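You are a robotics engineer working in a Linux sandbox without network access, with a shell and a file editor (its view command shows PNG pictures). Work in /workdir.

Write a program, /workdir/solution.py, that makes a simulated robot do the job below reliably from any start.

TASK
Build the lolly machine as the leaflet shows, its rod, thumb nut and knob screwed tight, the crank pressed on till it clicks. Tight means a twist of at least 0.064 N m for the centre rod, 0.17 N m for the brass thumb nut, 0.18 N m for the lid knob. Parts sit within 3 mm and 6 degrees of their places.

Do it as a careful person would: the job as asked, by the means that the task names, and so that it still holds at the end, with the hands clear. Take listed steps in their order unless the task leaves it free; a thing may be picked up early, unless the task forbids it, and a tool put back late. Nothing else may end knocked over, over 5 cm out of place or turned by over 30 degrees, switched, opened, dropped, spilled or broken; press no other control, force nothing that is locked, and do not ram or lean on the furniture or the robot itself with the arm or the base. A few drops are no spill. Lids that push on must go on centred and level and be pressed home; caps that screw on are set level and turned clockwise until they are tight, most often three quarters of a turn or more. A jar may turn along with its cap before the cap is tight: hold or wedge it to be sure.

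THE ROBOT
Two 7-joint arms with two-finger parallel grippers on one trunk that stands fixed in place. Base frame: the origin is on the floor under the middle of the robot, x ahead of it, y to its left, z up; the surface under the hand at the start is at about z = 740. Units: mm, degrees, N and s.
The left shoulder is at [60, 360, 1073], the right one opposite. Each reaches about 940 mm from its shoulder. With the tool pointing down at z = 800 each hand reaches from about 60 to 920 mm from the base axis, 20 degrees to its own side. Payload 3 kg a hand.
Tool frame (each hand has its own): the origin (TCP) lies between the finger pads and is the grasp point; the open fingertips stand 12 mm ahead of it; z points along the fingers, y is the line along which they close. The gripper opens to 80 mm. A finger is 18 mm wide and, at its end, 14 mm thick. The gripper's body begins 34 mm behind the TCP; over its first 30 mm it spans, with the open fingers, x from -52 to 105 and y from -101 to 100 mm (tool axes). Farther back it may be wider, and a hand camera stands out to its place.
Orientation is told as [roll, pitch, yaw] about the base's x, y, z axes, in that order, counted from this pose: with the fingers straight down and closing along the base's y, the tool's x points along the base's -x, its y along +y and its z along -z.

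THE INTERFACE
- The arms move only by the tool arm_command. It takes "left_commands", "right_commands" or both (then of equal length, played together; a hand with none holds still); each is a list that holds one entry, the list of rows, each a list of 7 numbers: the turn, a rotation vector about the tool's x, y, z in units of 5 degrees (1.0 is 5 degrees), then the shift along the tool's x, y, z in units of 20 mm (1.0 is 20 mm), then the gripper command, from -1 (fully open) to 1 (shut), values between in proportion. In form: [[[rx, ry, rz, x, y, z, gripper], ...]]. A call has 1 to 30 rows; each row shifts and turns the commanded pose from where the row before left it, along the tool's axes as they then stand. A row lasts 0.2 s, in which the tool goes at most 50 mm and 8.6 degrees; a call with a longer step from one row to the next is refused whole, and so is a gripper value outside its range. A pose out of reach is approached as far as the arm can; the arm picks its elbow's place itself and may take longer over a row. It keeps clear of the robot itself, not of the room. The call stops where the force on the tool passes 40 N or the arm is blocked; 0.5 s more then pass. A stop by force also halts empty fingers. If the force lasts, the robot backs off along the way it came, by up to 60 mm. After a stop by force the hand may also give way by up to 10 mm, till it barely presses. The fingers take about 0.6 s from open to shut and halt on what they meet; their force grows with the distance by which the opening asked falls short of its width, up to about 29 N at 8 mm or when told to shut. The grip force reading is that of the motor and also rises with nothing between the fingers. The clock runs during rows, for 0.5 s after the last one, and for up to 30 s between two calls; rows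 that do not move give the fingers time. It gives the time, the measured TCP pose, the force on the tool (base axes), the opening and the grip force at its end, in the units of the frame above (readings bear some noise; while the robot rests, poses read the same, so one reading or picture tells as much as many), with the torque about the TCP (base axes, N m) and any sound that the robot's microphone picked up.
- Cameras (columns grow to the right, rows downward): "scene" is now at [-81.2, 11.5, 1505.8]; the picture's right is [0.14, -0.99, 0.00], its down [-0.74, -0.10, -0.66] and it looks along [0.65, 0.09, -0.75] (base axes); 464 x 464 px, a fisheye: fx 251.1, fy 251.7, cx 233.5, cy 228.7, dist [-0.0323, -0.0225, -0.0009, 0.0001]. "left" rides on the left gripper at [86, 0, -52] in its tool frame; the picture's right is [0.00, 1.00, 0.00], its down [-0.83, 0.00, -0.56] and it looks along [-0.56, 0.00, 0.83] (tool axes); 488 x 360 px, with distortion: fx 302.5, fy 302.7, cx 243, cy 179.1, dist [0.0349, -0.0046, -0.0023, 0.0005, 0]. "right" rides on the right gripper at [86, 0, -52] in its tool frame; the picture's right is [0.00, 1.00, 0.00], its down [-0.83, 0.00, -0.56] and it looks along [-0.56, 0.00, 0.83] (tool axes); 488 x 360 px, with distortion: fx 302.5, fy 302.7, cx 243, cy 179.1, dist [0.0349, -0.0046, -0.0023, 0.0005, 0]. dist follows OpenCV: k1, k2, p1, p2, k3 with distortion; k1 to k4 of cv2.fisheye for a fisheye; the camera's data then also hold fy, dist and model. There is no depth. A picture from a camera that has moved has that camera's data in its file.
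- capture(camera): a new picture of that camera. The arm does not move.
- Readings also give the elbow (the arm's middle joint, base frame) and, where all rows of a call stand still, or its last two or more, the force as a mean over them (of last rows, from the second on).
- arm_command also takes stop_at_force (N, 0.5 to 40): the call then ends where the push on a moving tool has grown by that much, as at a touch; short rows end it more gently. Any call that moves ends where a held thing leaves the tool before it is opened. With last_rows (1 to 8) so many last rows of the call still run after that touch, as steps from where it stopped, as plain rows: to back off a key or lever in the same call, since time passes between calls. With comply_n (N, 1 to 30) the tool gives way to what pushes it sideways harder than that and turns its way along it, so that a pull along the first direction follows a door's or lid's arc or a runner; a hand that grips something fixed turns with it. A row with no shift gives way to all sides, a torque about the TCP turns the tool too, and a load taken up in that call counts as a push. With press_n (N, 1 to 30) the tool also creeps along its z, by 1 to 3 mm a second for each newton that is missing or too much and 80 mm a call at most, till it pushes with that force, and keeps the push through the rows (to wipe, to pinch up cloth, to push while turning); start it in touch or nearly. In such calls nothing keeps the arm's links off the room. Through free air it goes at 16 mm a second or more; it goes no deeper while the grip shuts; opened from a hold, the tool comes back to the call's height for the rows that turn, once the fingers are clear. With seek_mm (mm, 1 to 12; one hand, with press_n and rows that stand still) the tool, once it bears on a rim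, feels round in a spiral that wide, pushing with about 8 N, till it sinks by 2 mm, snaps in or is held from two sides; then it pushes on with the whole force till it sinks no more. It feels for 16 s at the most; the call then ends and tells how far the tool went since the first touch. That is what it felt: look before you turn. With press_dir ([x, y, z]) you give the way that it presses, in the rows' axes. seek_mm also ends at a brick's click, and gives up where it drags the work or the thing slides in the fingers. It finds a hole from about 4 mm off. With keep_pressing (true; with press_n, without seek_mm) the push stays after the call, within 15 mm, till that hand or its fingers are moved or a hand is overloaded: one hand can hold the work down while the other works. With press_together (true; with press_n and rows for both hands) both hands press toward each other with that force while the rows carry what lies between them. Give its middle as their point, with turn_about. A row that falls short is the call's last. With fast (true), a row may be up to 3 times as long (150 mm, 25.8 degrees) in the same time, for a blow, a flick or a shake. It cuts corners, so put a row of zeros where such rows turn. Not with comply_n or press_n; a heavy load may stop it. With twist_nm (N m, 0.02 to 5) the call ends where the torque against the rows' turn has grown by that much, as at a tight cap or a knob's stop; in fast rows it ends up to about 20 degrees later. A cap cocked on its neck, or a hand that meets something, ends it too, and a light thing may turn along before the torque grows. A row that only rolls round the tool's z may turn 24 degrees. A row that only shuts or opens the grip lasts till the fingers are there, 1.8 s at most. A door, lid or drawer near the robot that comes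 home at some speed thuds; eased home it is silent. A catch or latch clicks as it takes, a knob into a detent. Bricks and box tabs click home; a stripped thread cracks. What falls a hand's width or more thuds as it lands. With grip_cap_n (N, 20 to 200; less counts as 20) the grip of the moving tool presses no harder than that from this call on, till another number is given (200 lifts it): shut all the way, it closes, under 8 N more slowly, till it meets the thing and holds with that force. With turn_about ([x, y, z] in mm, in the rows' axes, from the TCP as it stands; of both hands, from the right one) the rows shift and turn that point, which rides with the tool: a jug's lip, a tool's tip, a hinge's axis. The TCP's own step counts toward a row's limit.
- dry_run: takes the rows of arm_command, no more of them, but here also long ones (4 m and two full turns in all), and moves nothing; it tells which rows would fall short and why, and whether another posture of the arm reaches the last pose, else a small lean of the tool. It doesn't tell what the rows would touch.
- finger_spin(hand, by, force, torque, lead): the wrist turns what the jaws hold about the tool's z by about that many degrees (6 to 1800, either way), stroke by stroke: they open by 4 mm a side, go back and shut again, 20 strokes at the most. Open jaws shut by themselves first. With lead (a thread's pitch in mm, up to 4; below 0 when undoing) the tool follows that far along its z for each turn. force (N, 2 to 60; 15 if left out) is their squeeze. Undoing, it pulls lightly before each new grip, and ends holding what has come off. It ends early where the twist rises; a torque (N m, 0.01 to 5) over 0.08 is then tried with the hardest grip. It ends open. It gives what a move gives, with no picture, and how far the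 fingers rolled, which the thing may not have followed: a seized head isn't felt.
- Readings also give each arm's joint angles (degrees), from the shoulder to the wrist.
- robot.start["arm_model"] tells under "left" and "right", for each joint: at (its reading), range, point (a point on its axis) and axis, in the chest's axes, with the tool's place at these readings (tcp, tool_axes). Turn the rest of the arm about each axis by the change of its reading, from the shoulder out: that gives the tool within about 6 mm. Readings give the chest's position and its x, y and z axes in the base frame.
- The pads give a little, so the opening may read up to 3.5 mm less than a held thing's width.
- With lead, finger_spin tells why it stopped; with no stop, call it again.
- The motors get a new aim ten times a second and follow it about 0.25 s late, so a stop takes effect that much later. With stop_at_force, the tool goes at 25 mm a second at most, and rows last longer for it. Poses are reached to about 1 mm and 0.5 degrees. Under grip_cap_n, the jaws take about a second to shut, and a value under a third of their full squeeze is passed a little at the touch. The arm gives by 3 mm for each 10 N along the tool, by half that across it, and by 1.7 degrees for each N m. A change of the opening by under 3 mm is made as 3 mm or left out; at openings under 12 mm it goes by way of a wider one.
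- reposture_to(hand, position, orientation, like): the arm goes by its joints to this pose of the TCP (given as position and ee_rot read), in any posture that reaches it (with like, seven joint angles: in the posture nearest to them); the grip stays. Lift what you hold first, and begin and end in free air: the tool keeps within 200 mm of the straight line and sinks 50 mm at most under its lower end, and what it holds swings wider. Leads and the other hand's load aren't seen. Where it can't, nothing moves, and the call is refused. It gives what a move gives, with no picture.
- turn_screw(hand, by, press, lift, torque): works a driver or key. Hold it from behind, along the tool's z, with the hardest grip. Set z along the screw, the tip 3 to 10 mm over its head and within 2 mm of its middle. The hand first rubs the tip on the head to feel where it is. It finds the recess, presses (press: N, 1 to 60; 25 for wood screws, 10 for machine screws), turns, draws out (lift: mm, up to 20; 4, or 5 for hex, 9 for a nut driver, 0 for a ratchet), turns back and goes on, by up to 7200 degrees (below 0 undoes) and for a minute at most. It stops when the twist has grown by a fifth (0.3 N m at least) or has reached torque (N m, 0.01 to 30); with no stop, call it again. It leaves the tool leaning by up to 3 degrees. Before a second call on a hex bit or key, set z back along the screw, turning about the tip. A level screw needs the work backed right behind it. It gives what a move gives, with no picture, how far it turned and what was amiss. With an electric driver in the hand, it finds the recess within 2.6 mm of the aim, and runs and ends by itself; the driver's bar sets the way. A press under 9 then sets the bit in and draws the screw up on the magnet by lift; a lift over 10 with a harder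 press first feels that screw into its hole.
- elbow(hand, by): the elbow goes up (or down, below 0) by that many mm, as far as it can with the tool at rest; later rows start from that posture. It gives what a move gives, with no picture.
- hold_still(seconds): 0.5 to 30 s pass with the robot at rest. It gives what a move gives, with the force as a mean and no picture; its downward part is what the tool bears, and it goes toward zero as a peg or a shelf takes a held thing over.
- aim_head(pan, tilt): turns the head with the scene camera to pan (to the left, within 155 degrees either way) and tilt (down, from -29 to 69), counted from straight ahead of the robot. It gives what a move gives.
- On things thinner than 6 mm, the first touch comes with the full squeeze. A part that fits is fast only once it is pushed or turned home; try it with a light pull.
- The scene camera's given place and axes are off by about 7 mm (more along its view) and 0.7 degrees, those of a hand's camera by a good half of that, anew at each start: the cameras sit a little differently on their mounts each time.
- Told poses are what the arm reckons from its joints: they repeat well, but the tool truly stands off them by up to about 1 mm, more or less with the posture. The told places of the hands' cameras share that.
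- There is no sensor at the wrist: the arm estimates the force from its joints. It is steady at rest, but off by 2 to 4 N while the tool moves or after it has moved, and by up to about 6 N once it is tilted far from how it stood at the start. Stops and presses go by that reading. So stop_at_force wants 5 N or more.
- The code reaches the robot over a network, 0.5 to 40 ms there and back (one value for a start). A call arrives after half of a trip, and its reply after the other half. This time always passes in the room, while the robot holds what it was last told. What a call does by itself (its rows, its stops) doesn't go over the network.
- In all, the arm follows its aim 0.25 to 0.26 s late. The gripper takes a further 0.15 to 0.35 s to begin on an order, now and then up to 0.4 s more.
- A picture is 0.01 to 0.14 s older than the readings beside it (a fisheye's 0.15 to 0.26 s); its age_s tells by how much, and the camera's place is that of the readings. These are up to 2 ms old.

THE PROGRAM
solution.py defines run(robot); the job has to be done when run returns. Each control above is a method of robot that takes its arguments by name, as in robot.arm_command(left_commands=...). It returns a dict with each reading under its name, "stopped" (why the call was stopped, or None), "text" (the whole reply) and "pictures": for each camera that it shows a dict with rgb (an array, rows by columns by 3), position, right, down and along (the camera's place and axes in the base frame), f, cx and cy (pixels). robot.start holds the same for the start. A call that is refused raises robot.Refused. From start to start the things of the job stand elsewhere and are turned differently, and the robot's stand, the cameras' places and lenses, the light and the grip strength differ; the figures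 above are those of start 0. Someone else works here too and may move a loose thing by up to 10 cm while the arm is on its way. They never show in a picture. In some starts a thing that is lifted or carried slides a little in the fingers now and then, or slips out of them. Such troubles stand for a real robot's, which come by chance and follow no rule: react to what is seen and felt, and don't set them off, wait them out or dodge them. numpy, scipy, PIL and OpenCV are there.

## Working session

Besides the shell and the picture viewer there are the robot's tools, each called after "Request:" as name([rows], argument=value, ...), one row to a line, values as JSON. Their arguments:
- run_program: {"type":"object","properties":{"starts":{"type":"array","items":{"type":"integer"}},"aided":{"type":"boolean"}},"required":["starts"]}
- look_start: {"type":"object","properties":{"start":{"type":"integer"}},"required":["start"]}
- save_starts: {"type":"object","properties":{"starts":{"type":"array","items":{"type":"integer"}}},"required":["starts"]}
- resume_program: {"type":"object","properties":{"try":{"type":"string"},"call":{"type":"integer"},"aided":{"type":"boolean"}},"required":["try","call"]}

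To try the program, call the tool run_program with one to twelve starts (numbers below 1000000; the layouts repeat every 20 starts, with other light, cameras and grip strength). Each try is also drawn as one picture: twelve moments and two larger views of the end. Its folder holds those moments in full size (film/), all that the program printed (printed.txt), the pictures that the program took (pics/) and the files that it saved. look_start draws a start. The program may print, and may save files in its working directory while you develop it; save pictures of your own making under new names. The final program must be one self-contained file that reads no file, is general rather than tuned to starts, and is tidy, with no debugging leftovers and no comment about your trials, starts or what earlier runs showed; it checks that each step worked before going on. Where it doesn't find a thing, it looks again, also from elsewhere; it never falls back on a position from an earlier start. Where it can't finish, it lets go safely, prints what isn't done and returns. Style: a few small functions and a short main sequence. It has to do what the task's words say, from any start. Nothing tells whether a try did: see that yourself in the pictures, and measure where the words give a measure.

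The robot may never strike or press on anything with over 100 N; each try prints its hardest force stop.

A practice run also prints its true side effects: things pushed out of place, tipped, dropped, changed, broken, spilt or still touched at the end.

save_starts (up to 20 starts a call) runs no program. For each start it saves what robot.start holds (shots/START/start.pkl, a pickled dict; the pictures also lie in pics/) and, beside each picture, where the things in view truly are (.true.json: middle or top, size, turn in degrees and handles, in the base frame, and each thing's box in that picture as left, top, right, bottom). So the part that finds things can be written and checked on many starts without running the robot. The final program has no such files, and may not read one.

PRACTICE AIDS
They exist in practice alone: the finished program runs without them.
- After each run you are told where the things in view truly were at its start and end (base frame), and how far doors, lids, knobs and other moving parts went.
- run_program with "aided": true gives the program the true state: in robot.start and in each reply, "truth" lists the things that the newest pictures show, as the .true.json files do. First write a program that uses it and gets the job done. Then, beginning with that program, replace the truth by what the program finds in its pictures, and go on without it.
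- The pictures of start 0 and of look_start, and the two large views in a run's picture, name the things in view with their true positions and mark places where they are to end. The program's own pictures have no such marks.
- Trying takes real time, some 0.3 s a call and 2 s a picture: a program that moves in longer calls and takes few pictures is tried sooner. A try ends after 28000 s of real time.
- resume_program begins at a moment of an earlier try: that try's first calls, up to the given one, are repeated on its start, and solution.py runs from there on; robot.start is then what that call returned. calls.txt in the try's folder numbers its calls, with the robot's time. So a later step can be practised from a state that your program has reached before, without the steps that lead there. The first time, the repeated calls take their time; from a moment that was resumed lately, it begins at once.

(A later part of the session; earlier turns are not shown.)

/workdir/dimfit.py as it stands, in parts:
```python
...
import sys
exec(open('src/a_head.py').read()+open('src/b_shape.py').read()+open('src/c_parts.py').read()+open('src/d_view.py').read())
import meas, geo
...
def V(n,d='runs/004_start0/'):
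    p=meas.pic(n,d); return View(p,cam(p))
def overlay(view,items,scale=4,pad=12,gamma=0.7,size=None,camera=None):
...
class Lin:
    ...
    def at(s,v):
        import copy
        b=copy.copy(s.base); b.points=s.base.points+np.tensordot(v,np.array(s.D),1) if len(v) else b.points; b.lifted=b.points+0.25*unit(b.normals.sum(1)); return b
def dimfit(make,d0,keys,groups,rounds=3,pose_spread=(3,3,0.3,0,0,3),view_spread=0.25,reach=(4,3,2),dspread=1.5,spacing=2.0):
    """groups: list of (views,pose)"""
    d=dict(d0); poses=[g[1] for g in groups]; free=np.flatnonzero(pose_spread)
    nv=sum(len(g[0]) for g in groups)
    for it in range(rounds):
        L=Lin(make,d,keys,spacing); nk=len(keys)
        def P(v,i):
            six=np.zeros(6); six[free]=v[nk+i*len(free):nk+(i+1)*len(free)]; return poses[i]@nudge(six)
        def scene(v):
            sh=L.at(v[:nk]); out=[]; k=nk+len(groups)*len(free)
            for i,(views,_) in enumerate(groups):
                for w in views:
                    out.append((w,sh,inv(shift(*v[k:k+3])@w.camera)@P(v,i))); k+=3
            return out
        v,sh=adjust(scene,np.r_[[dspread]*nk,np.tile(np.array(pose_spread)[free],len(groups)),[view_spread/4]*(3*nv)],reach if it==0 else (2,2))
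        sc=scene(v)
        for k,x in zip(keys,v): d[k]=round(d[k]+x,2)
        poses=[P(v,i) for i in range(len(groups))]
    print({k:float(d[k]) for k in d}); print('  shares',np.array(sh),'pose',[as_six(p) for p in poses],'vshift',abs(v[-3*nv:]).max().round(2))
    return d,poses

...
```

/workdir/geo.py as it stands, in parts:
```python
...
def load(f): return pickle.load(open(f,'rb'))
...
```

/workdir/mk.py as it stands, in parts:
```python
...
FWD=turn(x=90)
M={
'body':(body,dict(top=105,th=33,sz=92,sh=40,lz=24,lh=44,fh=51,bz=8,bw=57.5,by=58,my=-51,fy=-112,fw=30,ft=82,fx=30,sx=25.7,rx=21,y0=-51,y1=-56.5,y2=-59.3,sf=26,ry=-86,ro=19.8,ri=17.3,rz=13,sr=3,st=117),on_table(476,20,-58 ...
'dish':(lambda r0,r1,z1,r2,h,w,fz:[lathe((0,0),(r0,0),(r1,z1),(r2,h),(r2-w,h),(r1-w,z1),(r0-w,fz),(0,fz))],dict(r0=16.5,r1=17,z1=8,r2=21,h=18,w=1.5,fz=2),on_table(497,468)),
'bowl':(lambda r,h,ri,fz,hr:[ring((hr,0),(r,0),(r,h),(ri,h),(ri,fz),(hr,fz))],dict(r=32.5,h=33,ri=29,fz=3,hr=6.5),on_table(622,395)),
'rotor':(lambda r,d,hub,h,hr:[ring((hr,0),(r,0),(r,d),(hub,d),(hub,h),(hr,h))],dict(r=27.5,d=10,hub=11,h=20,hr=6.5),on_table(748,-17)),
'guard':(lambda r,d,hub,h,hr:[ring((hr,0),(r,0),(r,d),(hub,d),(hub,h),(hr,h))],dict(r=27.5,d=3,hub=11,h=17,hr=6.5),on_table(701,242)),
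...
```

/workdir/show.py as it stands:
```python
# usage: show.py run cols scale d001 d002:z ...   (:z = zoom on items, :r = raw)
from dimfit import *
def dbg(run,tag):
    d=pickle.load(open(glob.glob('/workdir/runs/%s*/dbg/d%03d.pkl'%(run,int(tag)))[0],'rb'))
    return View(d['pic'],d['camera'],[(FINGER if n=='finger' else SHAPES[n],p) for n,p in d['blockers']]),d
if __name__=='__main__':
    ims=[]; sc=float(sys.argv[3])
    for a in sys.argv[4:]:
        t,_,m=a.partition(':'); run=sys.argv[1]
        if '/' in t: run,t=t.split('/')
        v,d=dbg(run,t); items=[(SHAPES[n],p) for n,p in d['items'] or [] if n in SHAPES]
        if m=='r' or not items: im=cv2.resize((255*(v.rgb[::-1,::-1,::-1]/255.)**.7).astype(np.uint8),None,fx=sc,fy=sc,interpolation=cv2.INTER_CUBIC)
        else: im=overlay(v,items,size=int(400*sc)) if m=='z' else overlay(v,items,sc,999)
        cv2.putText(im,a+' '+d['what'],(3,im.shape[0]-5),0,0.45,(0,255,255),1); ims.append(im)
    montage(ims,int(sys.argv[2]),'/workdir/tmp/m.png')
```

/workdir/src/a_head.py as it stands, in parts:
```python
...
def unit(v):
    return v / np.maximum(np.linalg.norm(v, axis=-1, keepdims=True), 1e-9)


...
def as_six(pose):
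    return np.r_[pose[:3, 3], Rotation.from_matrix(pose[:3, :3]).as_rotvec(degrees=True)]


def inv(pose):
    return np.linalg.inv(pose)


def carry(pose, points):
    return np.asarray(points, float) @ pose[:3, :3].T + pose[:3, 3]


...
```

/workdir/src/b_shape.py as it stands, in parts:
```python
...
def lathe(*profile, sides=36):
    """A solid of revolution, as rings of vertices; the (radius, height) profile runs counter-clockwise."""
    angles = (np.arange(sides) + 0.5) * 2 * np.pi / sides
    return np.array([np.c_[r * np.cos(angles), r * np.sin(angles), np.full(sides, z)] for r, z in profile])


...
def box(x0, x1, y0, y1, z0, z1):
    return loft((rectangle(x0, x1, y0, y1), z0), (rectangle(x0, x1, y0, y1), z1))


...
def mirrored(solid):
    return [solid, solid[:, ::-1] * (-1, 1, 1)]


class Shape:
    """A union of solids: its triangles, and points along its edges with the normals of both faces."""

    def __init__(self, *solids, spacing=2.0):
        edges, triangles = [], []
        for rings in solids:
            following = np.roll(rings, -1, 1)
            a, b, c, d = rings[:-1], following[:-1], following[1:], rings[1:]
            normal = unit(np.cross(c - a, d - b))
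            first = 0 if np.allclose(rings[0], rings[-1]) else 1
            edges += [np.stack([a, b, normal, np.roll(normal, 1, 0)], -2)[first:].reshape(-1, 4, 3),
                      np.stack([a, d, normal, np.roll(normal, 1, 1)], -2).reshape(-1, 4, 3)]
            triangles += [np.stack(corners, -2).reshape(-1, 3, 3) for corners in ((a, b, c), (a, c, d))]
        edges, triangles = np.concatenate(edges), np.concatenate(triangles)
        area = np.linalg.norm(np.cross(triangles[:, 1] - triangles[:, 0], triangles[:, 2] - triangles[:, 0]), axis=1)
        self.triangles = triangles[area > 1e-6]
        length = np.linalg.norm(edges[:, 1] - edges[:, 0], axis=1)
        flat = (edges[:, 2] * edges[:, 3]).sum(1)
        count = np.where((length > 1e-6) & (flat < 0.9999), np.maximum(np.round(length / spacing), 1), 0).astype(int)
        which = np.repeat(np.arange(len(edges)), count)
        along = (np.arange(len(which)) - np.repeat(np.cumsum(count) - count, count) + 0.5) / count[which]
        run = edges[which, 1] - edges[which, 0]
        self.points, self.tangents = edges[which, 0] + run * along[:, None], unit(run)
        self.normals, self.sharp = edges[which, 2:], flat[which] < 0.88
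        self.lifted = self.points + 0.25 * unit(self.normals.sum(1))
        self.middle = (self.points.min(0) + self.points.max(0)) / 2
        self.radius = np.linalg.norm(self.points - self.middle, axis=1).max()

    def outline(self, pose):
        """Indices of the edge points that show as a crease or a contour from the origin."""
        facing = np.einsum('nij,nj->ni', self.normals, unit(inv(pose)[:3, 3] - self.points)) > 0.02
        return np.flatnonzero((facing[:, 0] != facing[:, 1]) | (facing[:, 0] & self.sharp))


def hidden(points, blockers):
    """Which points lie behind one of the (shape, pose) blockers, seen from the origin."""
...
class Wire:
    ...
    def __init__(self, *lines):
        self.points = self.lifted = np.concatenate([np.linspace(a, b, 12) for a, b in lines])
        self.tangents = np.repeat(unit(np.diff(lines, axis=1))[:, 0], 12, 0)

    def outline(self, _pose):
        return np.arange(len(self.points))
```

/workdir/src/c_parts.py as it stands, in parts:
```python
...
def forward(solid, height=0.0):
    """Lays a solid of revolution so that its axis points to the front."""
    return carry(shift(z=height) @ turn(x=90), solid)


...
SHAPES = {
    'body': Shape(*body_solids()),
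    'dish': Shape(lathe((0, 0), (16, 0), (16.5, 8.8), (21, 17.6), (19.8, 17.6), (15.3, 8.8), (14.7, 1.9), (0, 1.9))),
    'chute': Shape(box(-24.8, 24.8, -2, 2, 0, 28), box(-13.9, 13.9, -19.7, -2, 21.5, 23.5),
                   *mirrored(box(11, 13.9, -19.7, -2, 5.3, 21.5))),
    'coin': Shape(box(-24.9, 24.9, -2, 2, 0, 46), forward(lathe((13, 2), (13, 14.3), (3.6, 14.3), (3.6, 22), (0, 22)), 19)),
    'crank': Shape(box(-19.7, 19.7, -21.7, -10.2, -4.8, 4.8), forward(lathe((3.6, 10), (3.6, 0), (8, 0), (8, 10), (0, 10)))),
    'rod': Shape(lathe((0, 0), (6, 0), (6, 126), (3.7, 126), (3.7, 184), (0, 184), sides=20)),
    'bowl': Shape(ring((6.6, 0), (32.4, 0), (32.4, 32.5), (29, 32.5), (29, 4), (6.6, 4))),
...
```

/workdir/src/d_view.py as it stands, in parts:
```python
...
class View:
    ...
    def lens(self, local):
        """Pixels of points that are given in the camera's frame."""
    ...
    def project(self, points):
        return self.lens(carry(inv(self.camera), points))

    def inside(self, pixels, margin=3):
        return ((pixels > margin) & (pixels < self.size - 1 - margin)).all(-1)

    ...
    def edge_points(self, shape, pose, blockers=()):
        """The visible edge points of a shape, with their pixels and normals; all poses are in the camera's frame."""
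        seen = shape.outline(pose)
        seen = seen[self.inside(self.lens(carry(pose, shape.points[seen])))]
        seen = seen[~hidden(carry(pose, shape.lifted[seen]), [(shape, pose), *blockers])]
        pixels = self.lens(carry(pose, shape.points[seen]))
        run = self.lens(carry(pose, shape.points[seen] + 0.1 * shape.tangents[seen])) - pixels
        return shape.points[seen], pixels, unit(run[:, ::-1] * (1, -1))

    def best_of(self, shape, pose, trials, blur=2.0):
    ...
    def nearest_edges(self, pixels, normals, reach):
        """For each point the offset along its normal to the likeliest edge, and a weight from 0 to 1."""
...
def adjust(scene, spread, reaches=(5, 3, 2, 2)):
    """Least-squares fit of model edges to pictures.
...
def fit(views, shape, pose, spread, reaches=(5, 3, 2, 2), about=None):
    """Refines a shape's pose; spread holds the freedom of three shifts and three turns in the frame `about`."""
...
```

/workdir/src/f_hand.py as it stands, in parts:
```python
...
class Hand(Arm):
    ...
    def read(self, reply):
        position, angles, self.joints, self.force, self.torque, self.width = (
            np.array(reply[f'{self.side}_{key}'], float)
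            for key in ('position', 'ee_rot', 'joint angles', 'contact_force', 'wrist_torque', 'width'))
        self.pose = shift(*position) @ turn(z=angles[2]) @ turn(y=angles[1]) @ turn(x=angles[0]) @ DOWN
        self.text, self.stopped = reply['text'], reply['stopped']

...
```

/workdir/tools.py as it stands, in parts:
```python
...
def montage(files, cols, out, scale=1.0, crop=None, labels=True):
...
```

```bash
cd /workdir && python3 - <<'E'
s=open('dimfit.py').read()
s=s.replace("def dimfit(make","""def adjust2(scene,spread,reaches):
    spread=np.asarray(spread,float); x=np.zeros(len(spread))
    for reach in reaches:
        E=scene(x); PE=[scene(x+0.01*e) for e in np.eye(len(x))]; parts=[]
        for k,(view,sh,pose) in enumerate(E):
            seen=sh.outline(pose); seen=seen[view.inside(view.lens(carry(pose,sh.points[seen])))]
            bl=[(s,inv(view.camera)@p) for s,p in view.blockers]
            seen=seen[~hidden(carry(pose,sh.lifted[seen]),[(sh,pose),*bl])]
            px=view.lens(carry(pose,sh.points[seen])); n=unit((view.lens(carry(pose,sh.points[seen]+.1*sh.tangents[seen]))-px)[:,::-1]*(1,-1))
            J=np.stack([((view.lens(carry(P[k][2],P[k][1].points[seen]))-px)*n).sum(1)*100 for P in PE],1)
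            parts.append((*view.nearest_edges(px,n,reach),J))
        o,w,J=map(np.concatenate,zip(*parts)); st=np.zeros(len(x))
        for width in np.geomspace(reach/2,reach/4,6):
            W=J.T*w/(1+((J@st-o)/width)**2)**2; st=np.linalg.solve(W@J+np.diag(spread**-2),W@o-x/spread**2)
        x=x+st
    return x,[(w*(abs(J@st-o)<.8)).sum()/max(len(o),15) for o,w,J in parts]
def dimfit(make""").replace("v,sh=adjust(scene,np.r_[[dspread]","v,sh=adjust2(scene,np.r_[[dspread]")
open('dimfit.py','w').write(s)
E
cat > tmp/x.py <<'E'
from mk import *
ims=[]
for n in('crank','coin','chute'):
    f,d0,pose=M[n]
    for x in sorted(glob.glob(f'runs/004_start0/{n}*.pkl')):
        v=V(x.split('/')[-1][:-4]); c=v.project(carry(pose,SHAPES[n].middle)).astype(int); r=int(302*34/np.linalg.norm(v.camera[:3,3]-pose[:3,3]))
        im=v.rgb[max(c[1]-r,0):c[1]+r,max(c[0]-r,0):c[0]+r,::-1][::-1,::-1]
        ims.append(cv2.resize((255*(im/255.)**.75).astype(np.uint8),(400,400),interpolation=cv2.INTER_CUBIC))
montage(ims,4,'tmp/m.png')
E
python3 - < tmp/x.py
```

```text
(no output)
```

View /workdir/tmp/m.png

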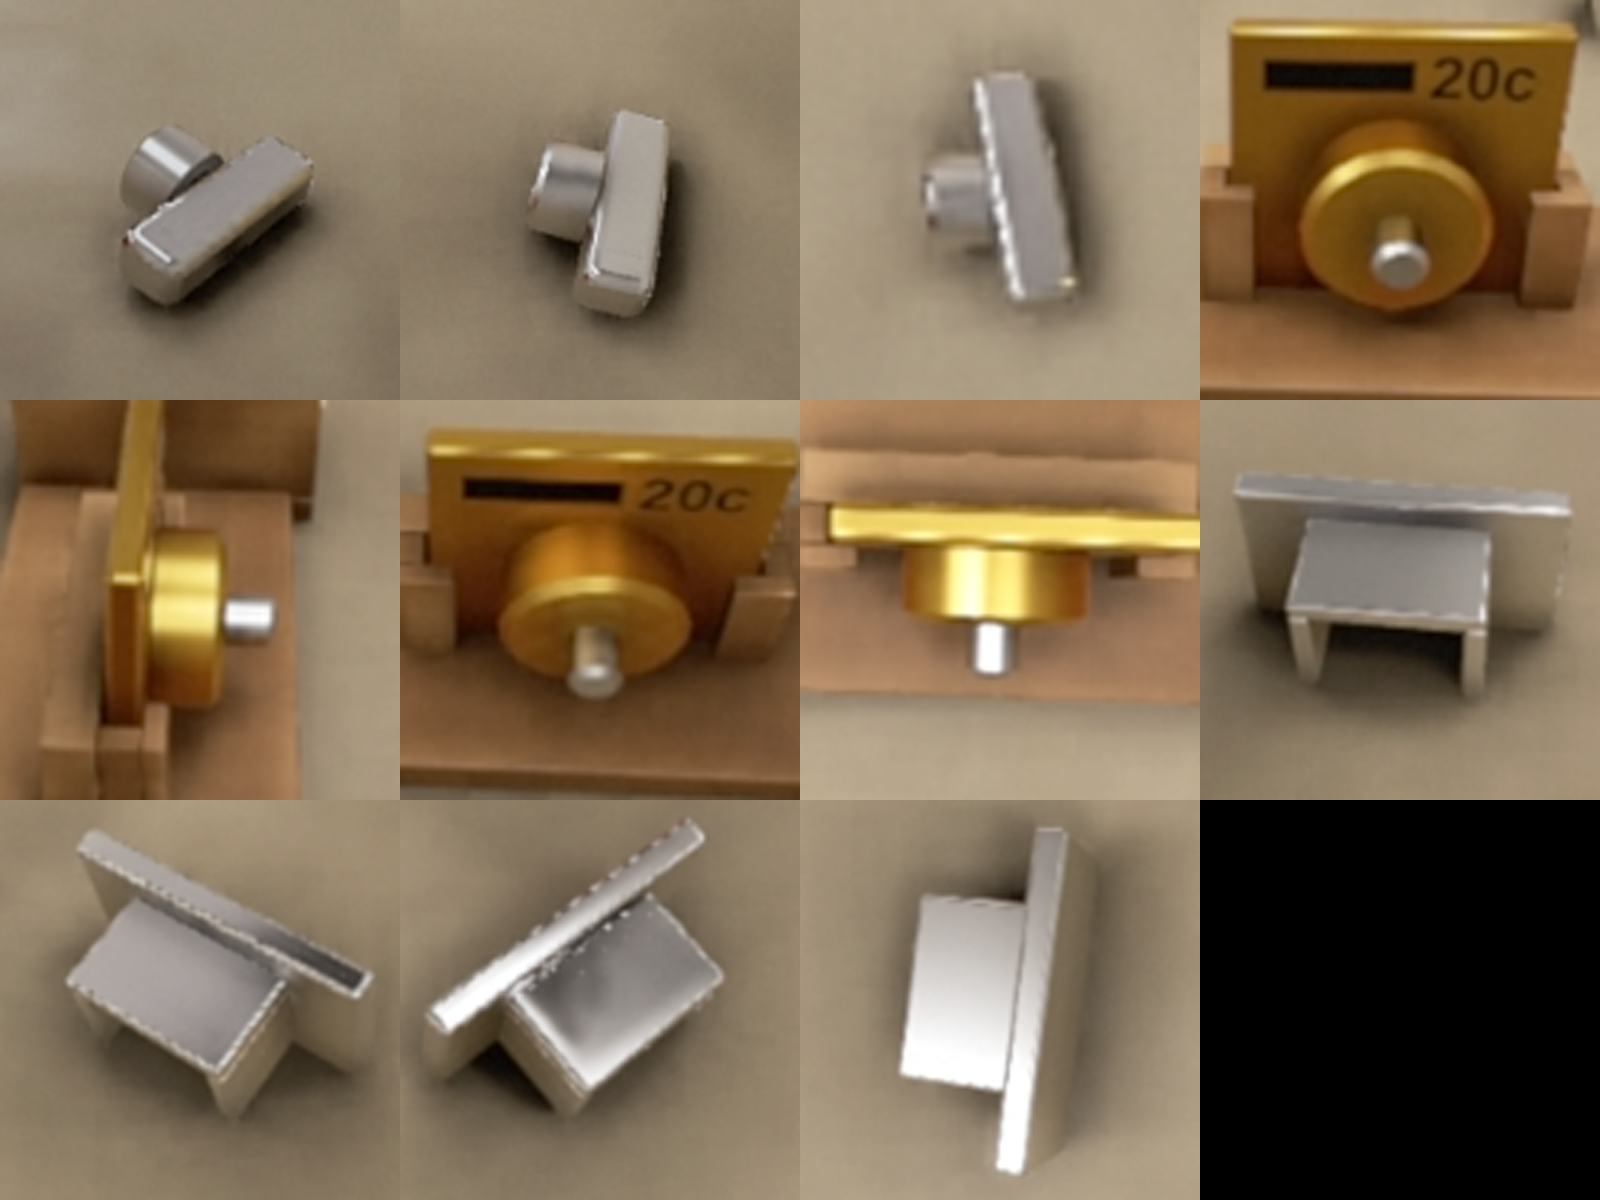

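```bash
cd /workdir && python3 - <<'E'
s=open('src/b_shape.py').read()
s=s.replace('''    """A union of solids: its triangles, and points along its edges with the normals of both faces."""

    def __init__(self, *solids, spacing=2.0):
''','''    """A union of solids: its triangles, and points along its edges with the normals of both faces."""

    def __init__(self, *solids, rounding=0.0, spacing=2.0):
''')
s=s.replace('''        self.normals, self.sharp = edges[which, 2:], flat[which] < 0.88
        self.lifted = self.points + 0.25 * unit(self.normals.sum(1))
''','''        self.normals, self.sharp, self.rounding = edges[which, 2:], flat[which] < 0.88, rounding
        self.corners = self.normals.sum(1) / np.maximum(1 + flat[which, None], 0.5)
''')
s=s.replace('''        """Indices of the edge points that show as a crease or a contour from the origin."""
        facing = np.einsum('nij,nj->ni', self.normals, unit(inv(pose)[:3, 3] - self.points)) > 0.02
        return np.flatnonzero((facing[:, 0] != facing[:, 1]) | (facing[:, 0] & self.sharp))
''','''        """The creases and contours that face the origin: their points, tangents, and points just off them."""
        sight = unit(inv(pose)[:3, 3] - self.points)
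        facing = np.einsum('nij,nj->ni', self.normals, sight) > 0.02
        contour = facing[:, 0] != facing[:, 1]
        seen = contour | (facing[:, 0] & self.sharp)
        points, tangents, corners = self.points[seen], self.tangents[seen], self.corners[seen]
        aside = unit(np.cross(sight[seen], tangents))
        jut = (corners * aside).sum(1, keepdims=True) * contour[seen, None]
        return points - self.rounding * (jut - np.sign(jut)) * aside, tangents, points + 0.2 * corners
''')
s=s.replace('''        self.points = self.lifted = np.concatenate''','''        self.points = np.concatenate''')
s=s.replace('''        return np.arange(len(self.points))''','''        return self.points, self.tangents, self.points''')
open('src/b_shape.py','w').write(s)
s=open('src/d_view.py').read()
s=s.replace('''        seen = shape.outline(pose)
        seen = seen[self.inside(self.lens(carry(pose, shape.points[seen])))]
        seen = seen[~hidden(carry(pose, shape.lifted[seen]), [(shape, pose), *blockers])]
        pixels = self.lens(carry(pose, shape.points[seen]))
        run = self.lens(carry(pose, shape.points[seen] + 0.1 * shape.tangents[seen])) - pixels
        return shape.points[seen], pixels, unit(run[:, ::-1] * (1, -1))
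''','''        points, tangents, lifted = shape.outline(pose)
        pixels = self.lens(carry(pose, points))
        seen = np.flatnonzero(self.inside(pixels))
        seen = seen[~hidden(carry(pose, lifted[seen]), [(shape, pose), *blockers])]
        run = self.lens(carry(pose, points[seen] + 0.1 * tangents[seen])) - pixels[seen]
        return points[seen], pixels[seen], unit(run[:, ::-1] * (1, -1))
''')
open('src/d_view.py','w').write(s)
s=open('dimfit.py').read()
s=s.replace('''seen=sh.outline(pose); seen=seen[view.inside(view.lens(carry(pose,sh.points[seen])))]''','''sight=unit(inv(pose)[:3,3]-sh.points); fc=np.einsum('nij,nj->ni',sh.normals,sight)>.02; ct=fc[:,0]!=fc[:,1]
            seen=np.flatnonzero(ct|(fc[:,0]&sh.sharp)); seen=seen[view.inside(view.lens(carry(pose,sh.points[seen])))]
            sd=unit(np.cross(sight,sh.tangents)); jut=(sh.corners*sd).sum(1,keepdims=True)*ct[:,None]; ins=-(jut-np.sign(jut))*sd
            pts=lambda s:(s.points+s.rounding*ins)[seen]''')
s=s.replace("carry(pose,sh.lifted[seen])","carry(pose,(sh.points+.2*sh.corners)[seen])")
s=s.replace("px=view.lens(carry(pose,sh.points[seen])); n=unit((view.lens(carry(pose,sh.points[seen]+","px=view.lens(carry(pose,pts(sh))); n=unit((view.lens(carry(pose,pts(sh)+")
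s=s.replace("P[k][1].points[seen]","pts(P[k][1])")
s=s.replace("b.lifted=b.points+0.25*unit(b.normals.sum(1)); ","")
s=s.replace("sh=L.at(v[:nk]); out=[]","sh=L.at(v[:nk]); sh.rounding=d.get('rd',0)+(v[keys.index('rd')] if 'rd' in keys else 0); out=[]")
open('dimfit.py','w').write(s)
E
cat > tmp/x.py <<'E'
from mk import *; import os
ims=[]
Z={'crank':(dict(w=20,t=5,hl=12,hr=7.5,L=22,br=3.3,rd=2),['t','hl','hr','rd']),
'coin':(dict(w=25,t=2.5,h=46,bz=19,br=13,bl=14.5,sr=3.5,sl=22.5,rd=1),['bz','br','bl','sr','sl','rd']),
'chute':(dict(w=25,t=2.5,h=28,hw=14,hd=20,z0=5,z1=23.5,wt=3,rd=.8),['t','hw','hd','z0','z1','wt','rd'])}
for n,(d0,keys) in Z.items():
    f0,_,pose=M[n]; f=lambda rd,**k:f0(**k)
    views=[V(os.path.basename(x)[:-4]) for x in sorted(glob.glob(f'runs/004_start0/{n}*.pkl'))]
    ps=(3,3,1,2,0,3)
    pose,_=fit(views,Shape(*f(**d0),rounding=d0['rd']),pose,ps)
    d,(p,)=dimfit(f,d0,keys,[(views,pose)],pose_spread=ps,dspread=0.8,reach=(3,2,2),spacing=1)
    S=Shape(*f(**d),rounding=d['rd'])
    ims+=[overlay(v,[(S,p)],size=400,pad=6) for v in (views+views)[:4]]
montage(ims,4,'tmp/m.png')
print([(t['name'],t.get('size')) for t in pickle.load(open('tmp/layouts.pkl','rb'))[0].values()])
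E
python3 - < tmp/x.py
```

```text
{'w': 20.0, 't': 4.24, 'hl': 10.94, 'hr': 7.71, 'L': 22.0, 'br': 3.3, 'rd': 2.56}
  shares [0.49 0.61 0.67] pose [array([633.64,   1.83, 750.03,  11.16,   4.14,  40.99])] vshift 0.02
{'w': 25.0, 't': 2.5, 'h': 46.0, 'bz': 18.76, 'br': 13.3, 'bl': 14.66, 'sr': 3.65, 'sl': 22.07, 'rd': 1.28}
  shares [0.57 0.51 0.56 0.43] pose [array([486.54, 290.43, 747.03,   2.54,  -2.63, -92.14])] vshift 0.05
{'w': 25.0, 't': 2.17, 'h': 28.0, 'hw': 13.88, 'hd': 19.44, 'z0': 5.62, 'z1': 24.13, 'wt': 2.93, 'rd': 0.31}
  shares [0.62 0.59 0.52 0.65] pose [array([620.57, 198.73, 740.36,   1.49,  24.55, 171.29])] vshift 0.08
[('lolly machine body', [116.0, 170.0, 117.0]), ('catch dish', [42.0, 41.0, 18.0]), ('chute plate', [50.0, 22.0, 28.0]), ('coin mechanism', [50.0, 46.0, 24.0]), ('feed bowl', [65.0, 65.0, 33.0]), ('portion rotor', [55.0, 55.0, 20.0]), ('rotor guard', [55.0, 55.0, 17.0]), ('globe seat', [68.0, 68.0, 16.0]), ('clear globe', [100.0, 100.0, 100.0]), ('globe top plate', [60.0, 60.0, 17.0]), ('domed lid', [68.0, 68.0, 32.0]), ('crank handle', [40.0, 16.0, 22.0]), ('centre rod', [12.0, 12.0, 184.0]), ('brass thumb nut', [24.0, 24.0, 14.0]), ('lid knob', [28.0, 28.0, 21.0]), ('timber parts holder', [240.0, 60.0, 35.0]), ('lolly machine leaflet', [420.0, 193.0, 265.0])]
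```

View /workdir/tmp/m.png

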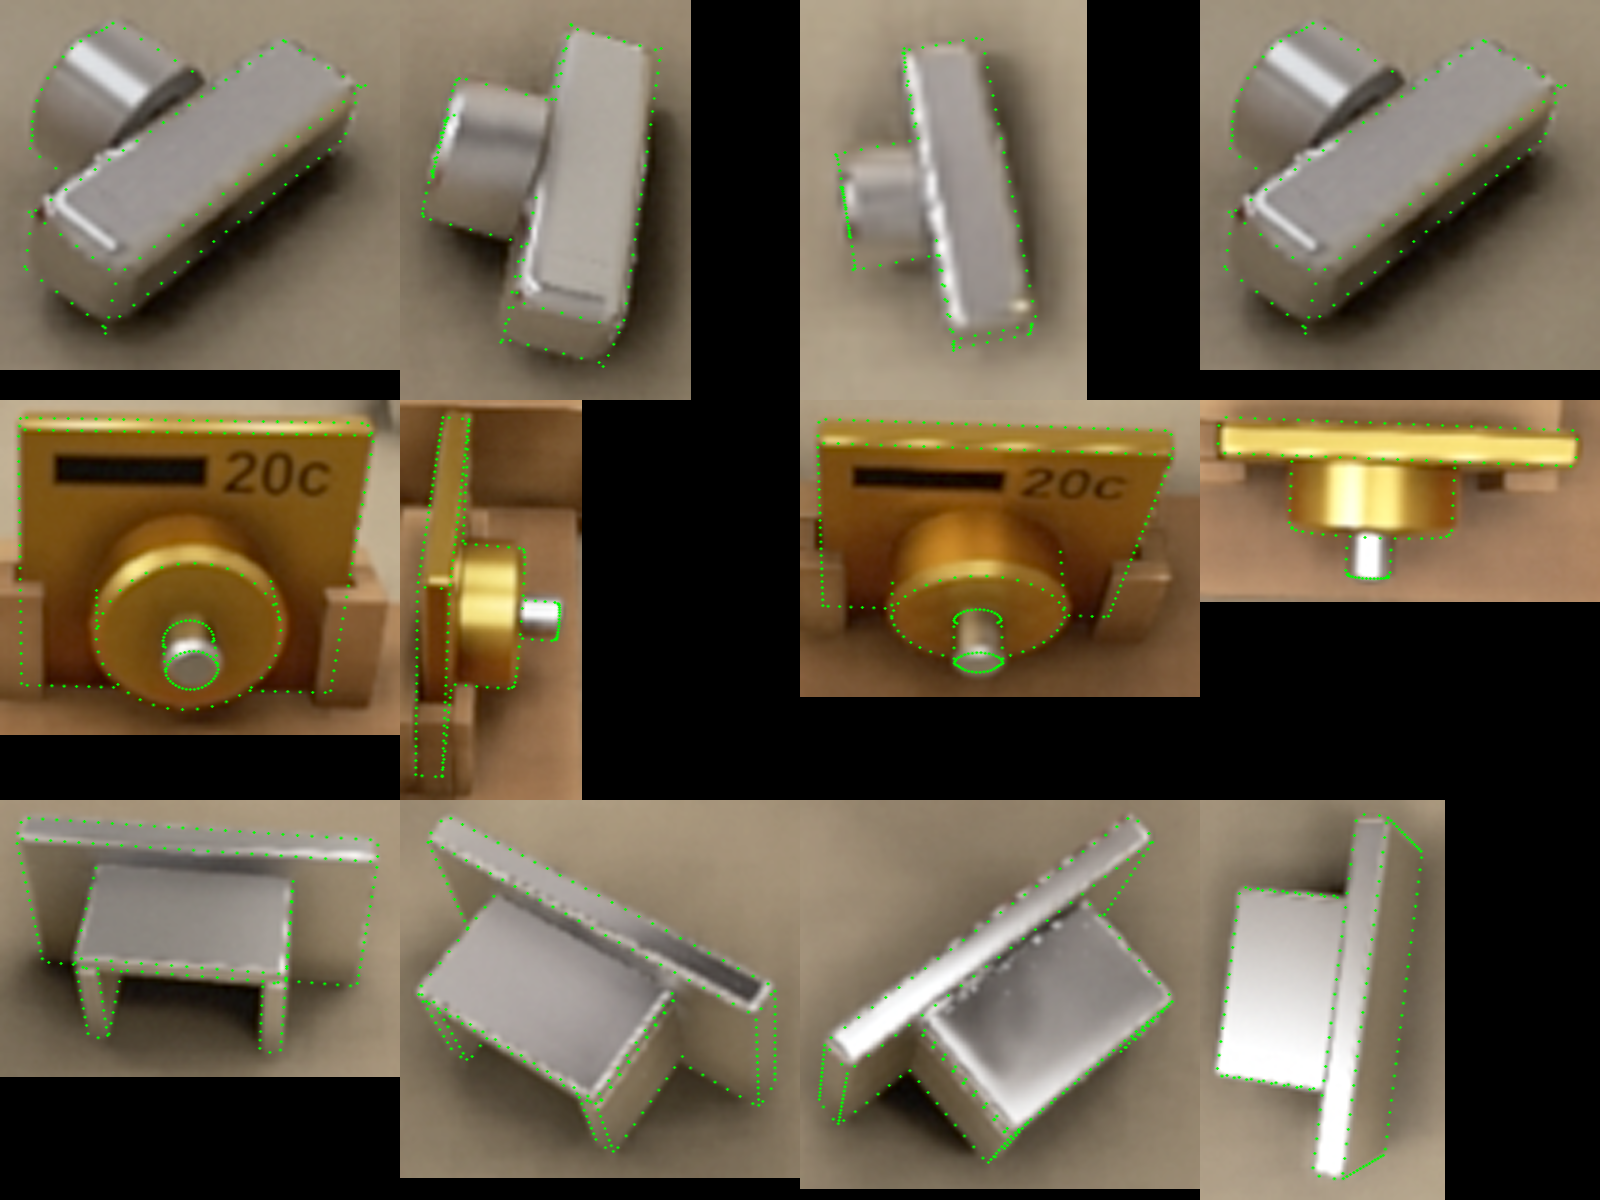

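```bash
cd /workdir && python3 - <<'E'
s=open('src/c_parts.py').read()
a=s.index("    'chute': Shape("); b=s.index("    'rod': Shape(")
s=s[:a]+'''    'chute': Shape(box(-25, 25, -2.3, 2.3, 0, 28), box(-13.9, 13.9, -19.5, -2.3, 22, 24),
                   *mirrored(box(11, 13.9, -19.5, -2.3, 5.6, 22)), rounding=0.5),
    'coin': Shape(box(-25, 25, -2.5, 2.5, 0, 46),
                  forward(lathe((13.1, 2.5), (13.1, 14.5), (3.6, 14.5), (3.6, 22), (0, 22)), 19), rounding=1.2),
    'crank': Shape(box(-19.8, 19.8, -21.8, -10.4, -4.6, 4.6),
                   forward(lathe((3.6, 10), (3.6, 0), (7.9, 0), (7.9, 10), (0, 10))), rounding=2.2),
'''+s[b:]
open('src/c_parts.py','w').write(s)
E
python3 show.py 018 3 1.3 23:r 23:z 22:z 18:r 18:z 19:z
```

```text
(no output)
```

View /workdir/tmp/m.png

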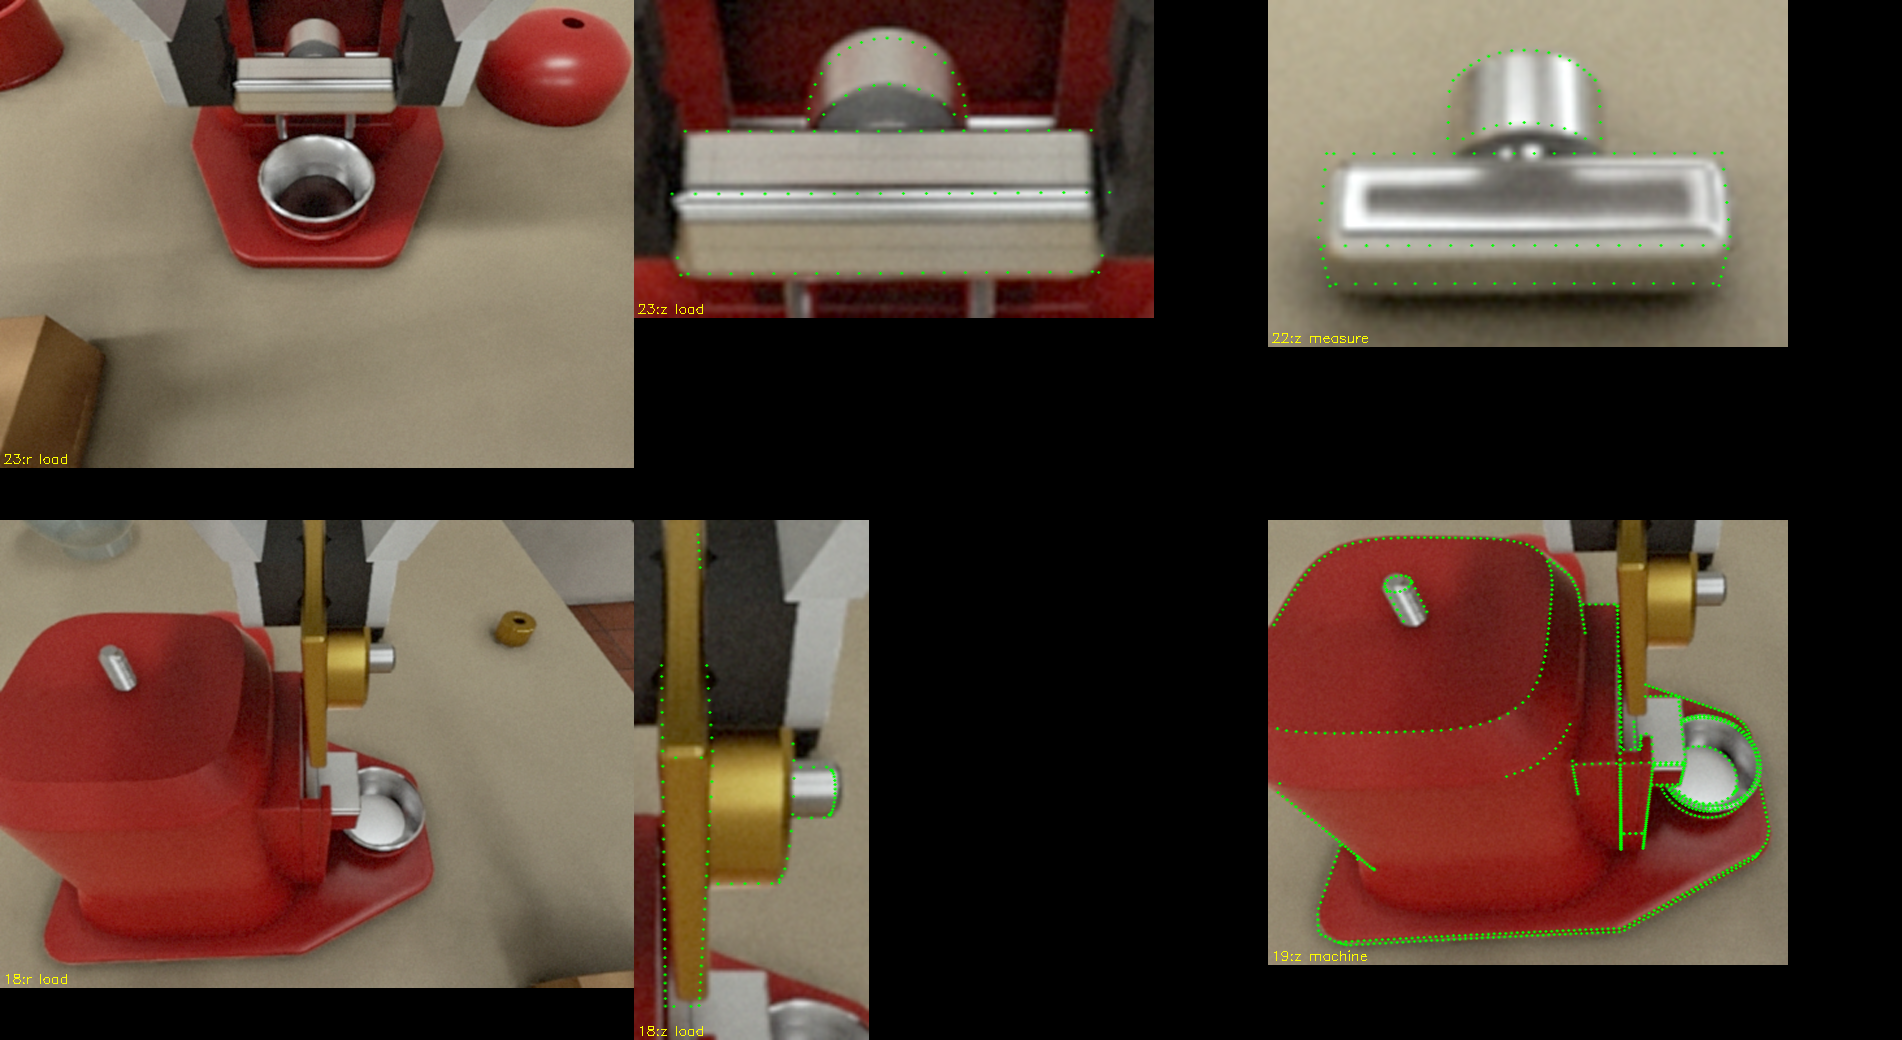

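```bash
cd /workdir && cat > tmp/x.py <<'E'
from mk import *; import os
from show import dbg
f=lambda w,t,hl,b0,hr,L,rd:[box(-w,w,-L,-b0,-t,t),carry(FWD,lathe((3.6,hl),(3.6,0),(hr,0),(hr,hl),(0,hl)))]
d0=dict(w=20,t=5,hl=10,b0=10.5,hr=8,L=22,rd=2.3)
views=[V(os.path.basename(x)[:-4]) for x in sorted(glob.glob(f'runs/004_start0/crank*.pkl'))]
G=[(views,M['crank'][2])]
for t in(22,23):
    v,d=dbg('018',t); v.blockers=v.blockers[:2]; G.append(([v],d['items'][0][1]))
ps=(3,3,1,2,0,3)
G=[(v,fit(v,Shape(*f(**d0),rounding=2.3),p,ps)[0]) for v,p in G]
d,P=dimfit(f,d0,['t','hl','b0','hr','rd','L'],G,pose_spread=ps,dspread=0.5,reach=(3,2,2),spacing=1)
S=Shape(*f(**d),rounding=d['rd'])
montage([overlay(v,[(S,p)],size=400,pad=6) for (vs,_),p in zip(G,P) for v in vs],3,'tmp/m.png')
print(as_six(inv(dbg('018',23)[1]['items'][0][1])@P[2]))
E
python3 - < tmp/x.py
```

```text
{'w': 20.0, 't': 4.82, 'hl': 10.0, 'b0': 10.65, 'hr': 7.81, 'L': 21.85, 'rd': 2.35}
  shares [0.58 0.61 0.63 0.63 0.75] pose [array([633.68,   1.78, 750.39,  13.87,   5.21,  40.53]), array([593.57, 341.02, 752.41,  12.42,  15.34, 102.29]), array([589.19, -13.18, 813.63,  -2.51,   3.75, -92.57])] vshift 0.02
[-0.71 -1.59  0.17 -2.08 -0.    0.01]
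```

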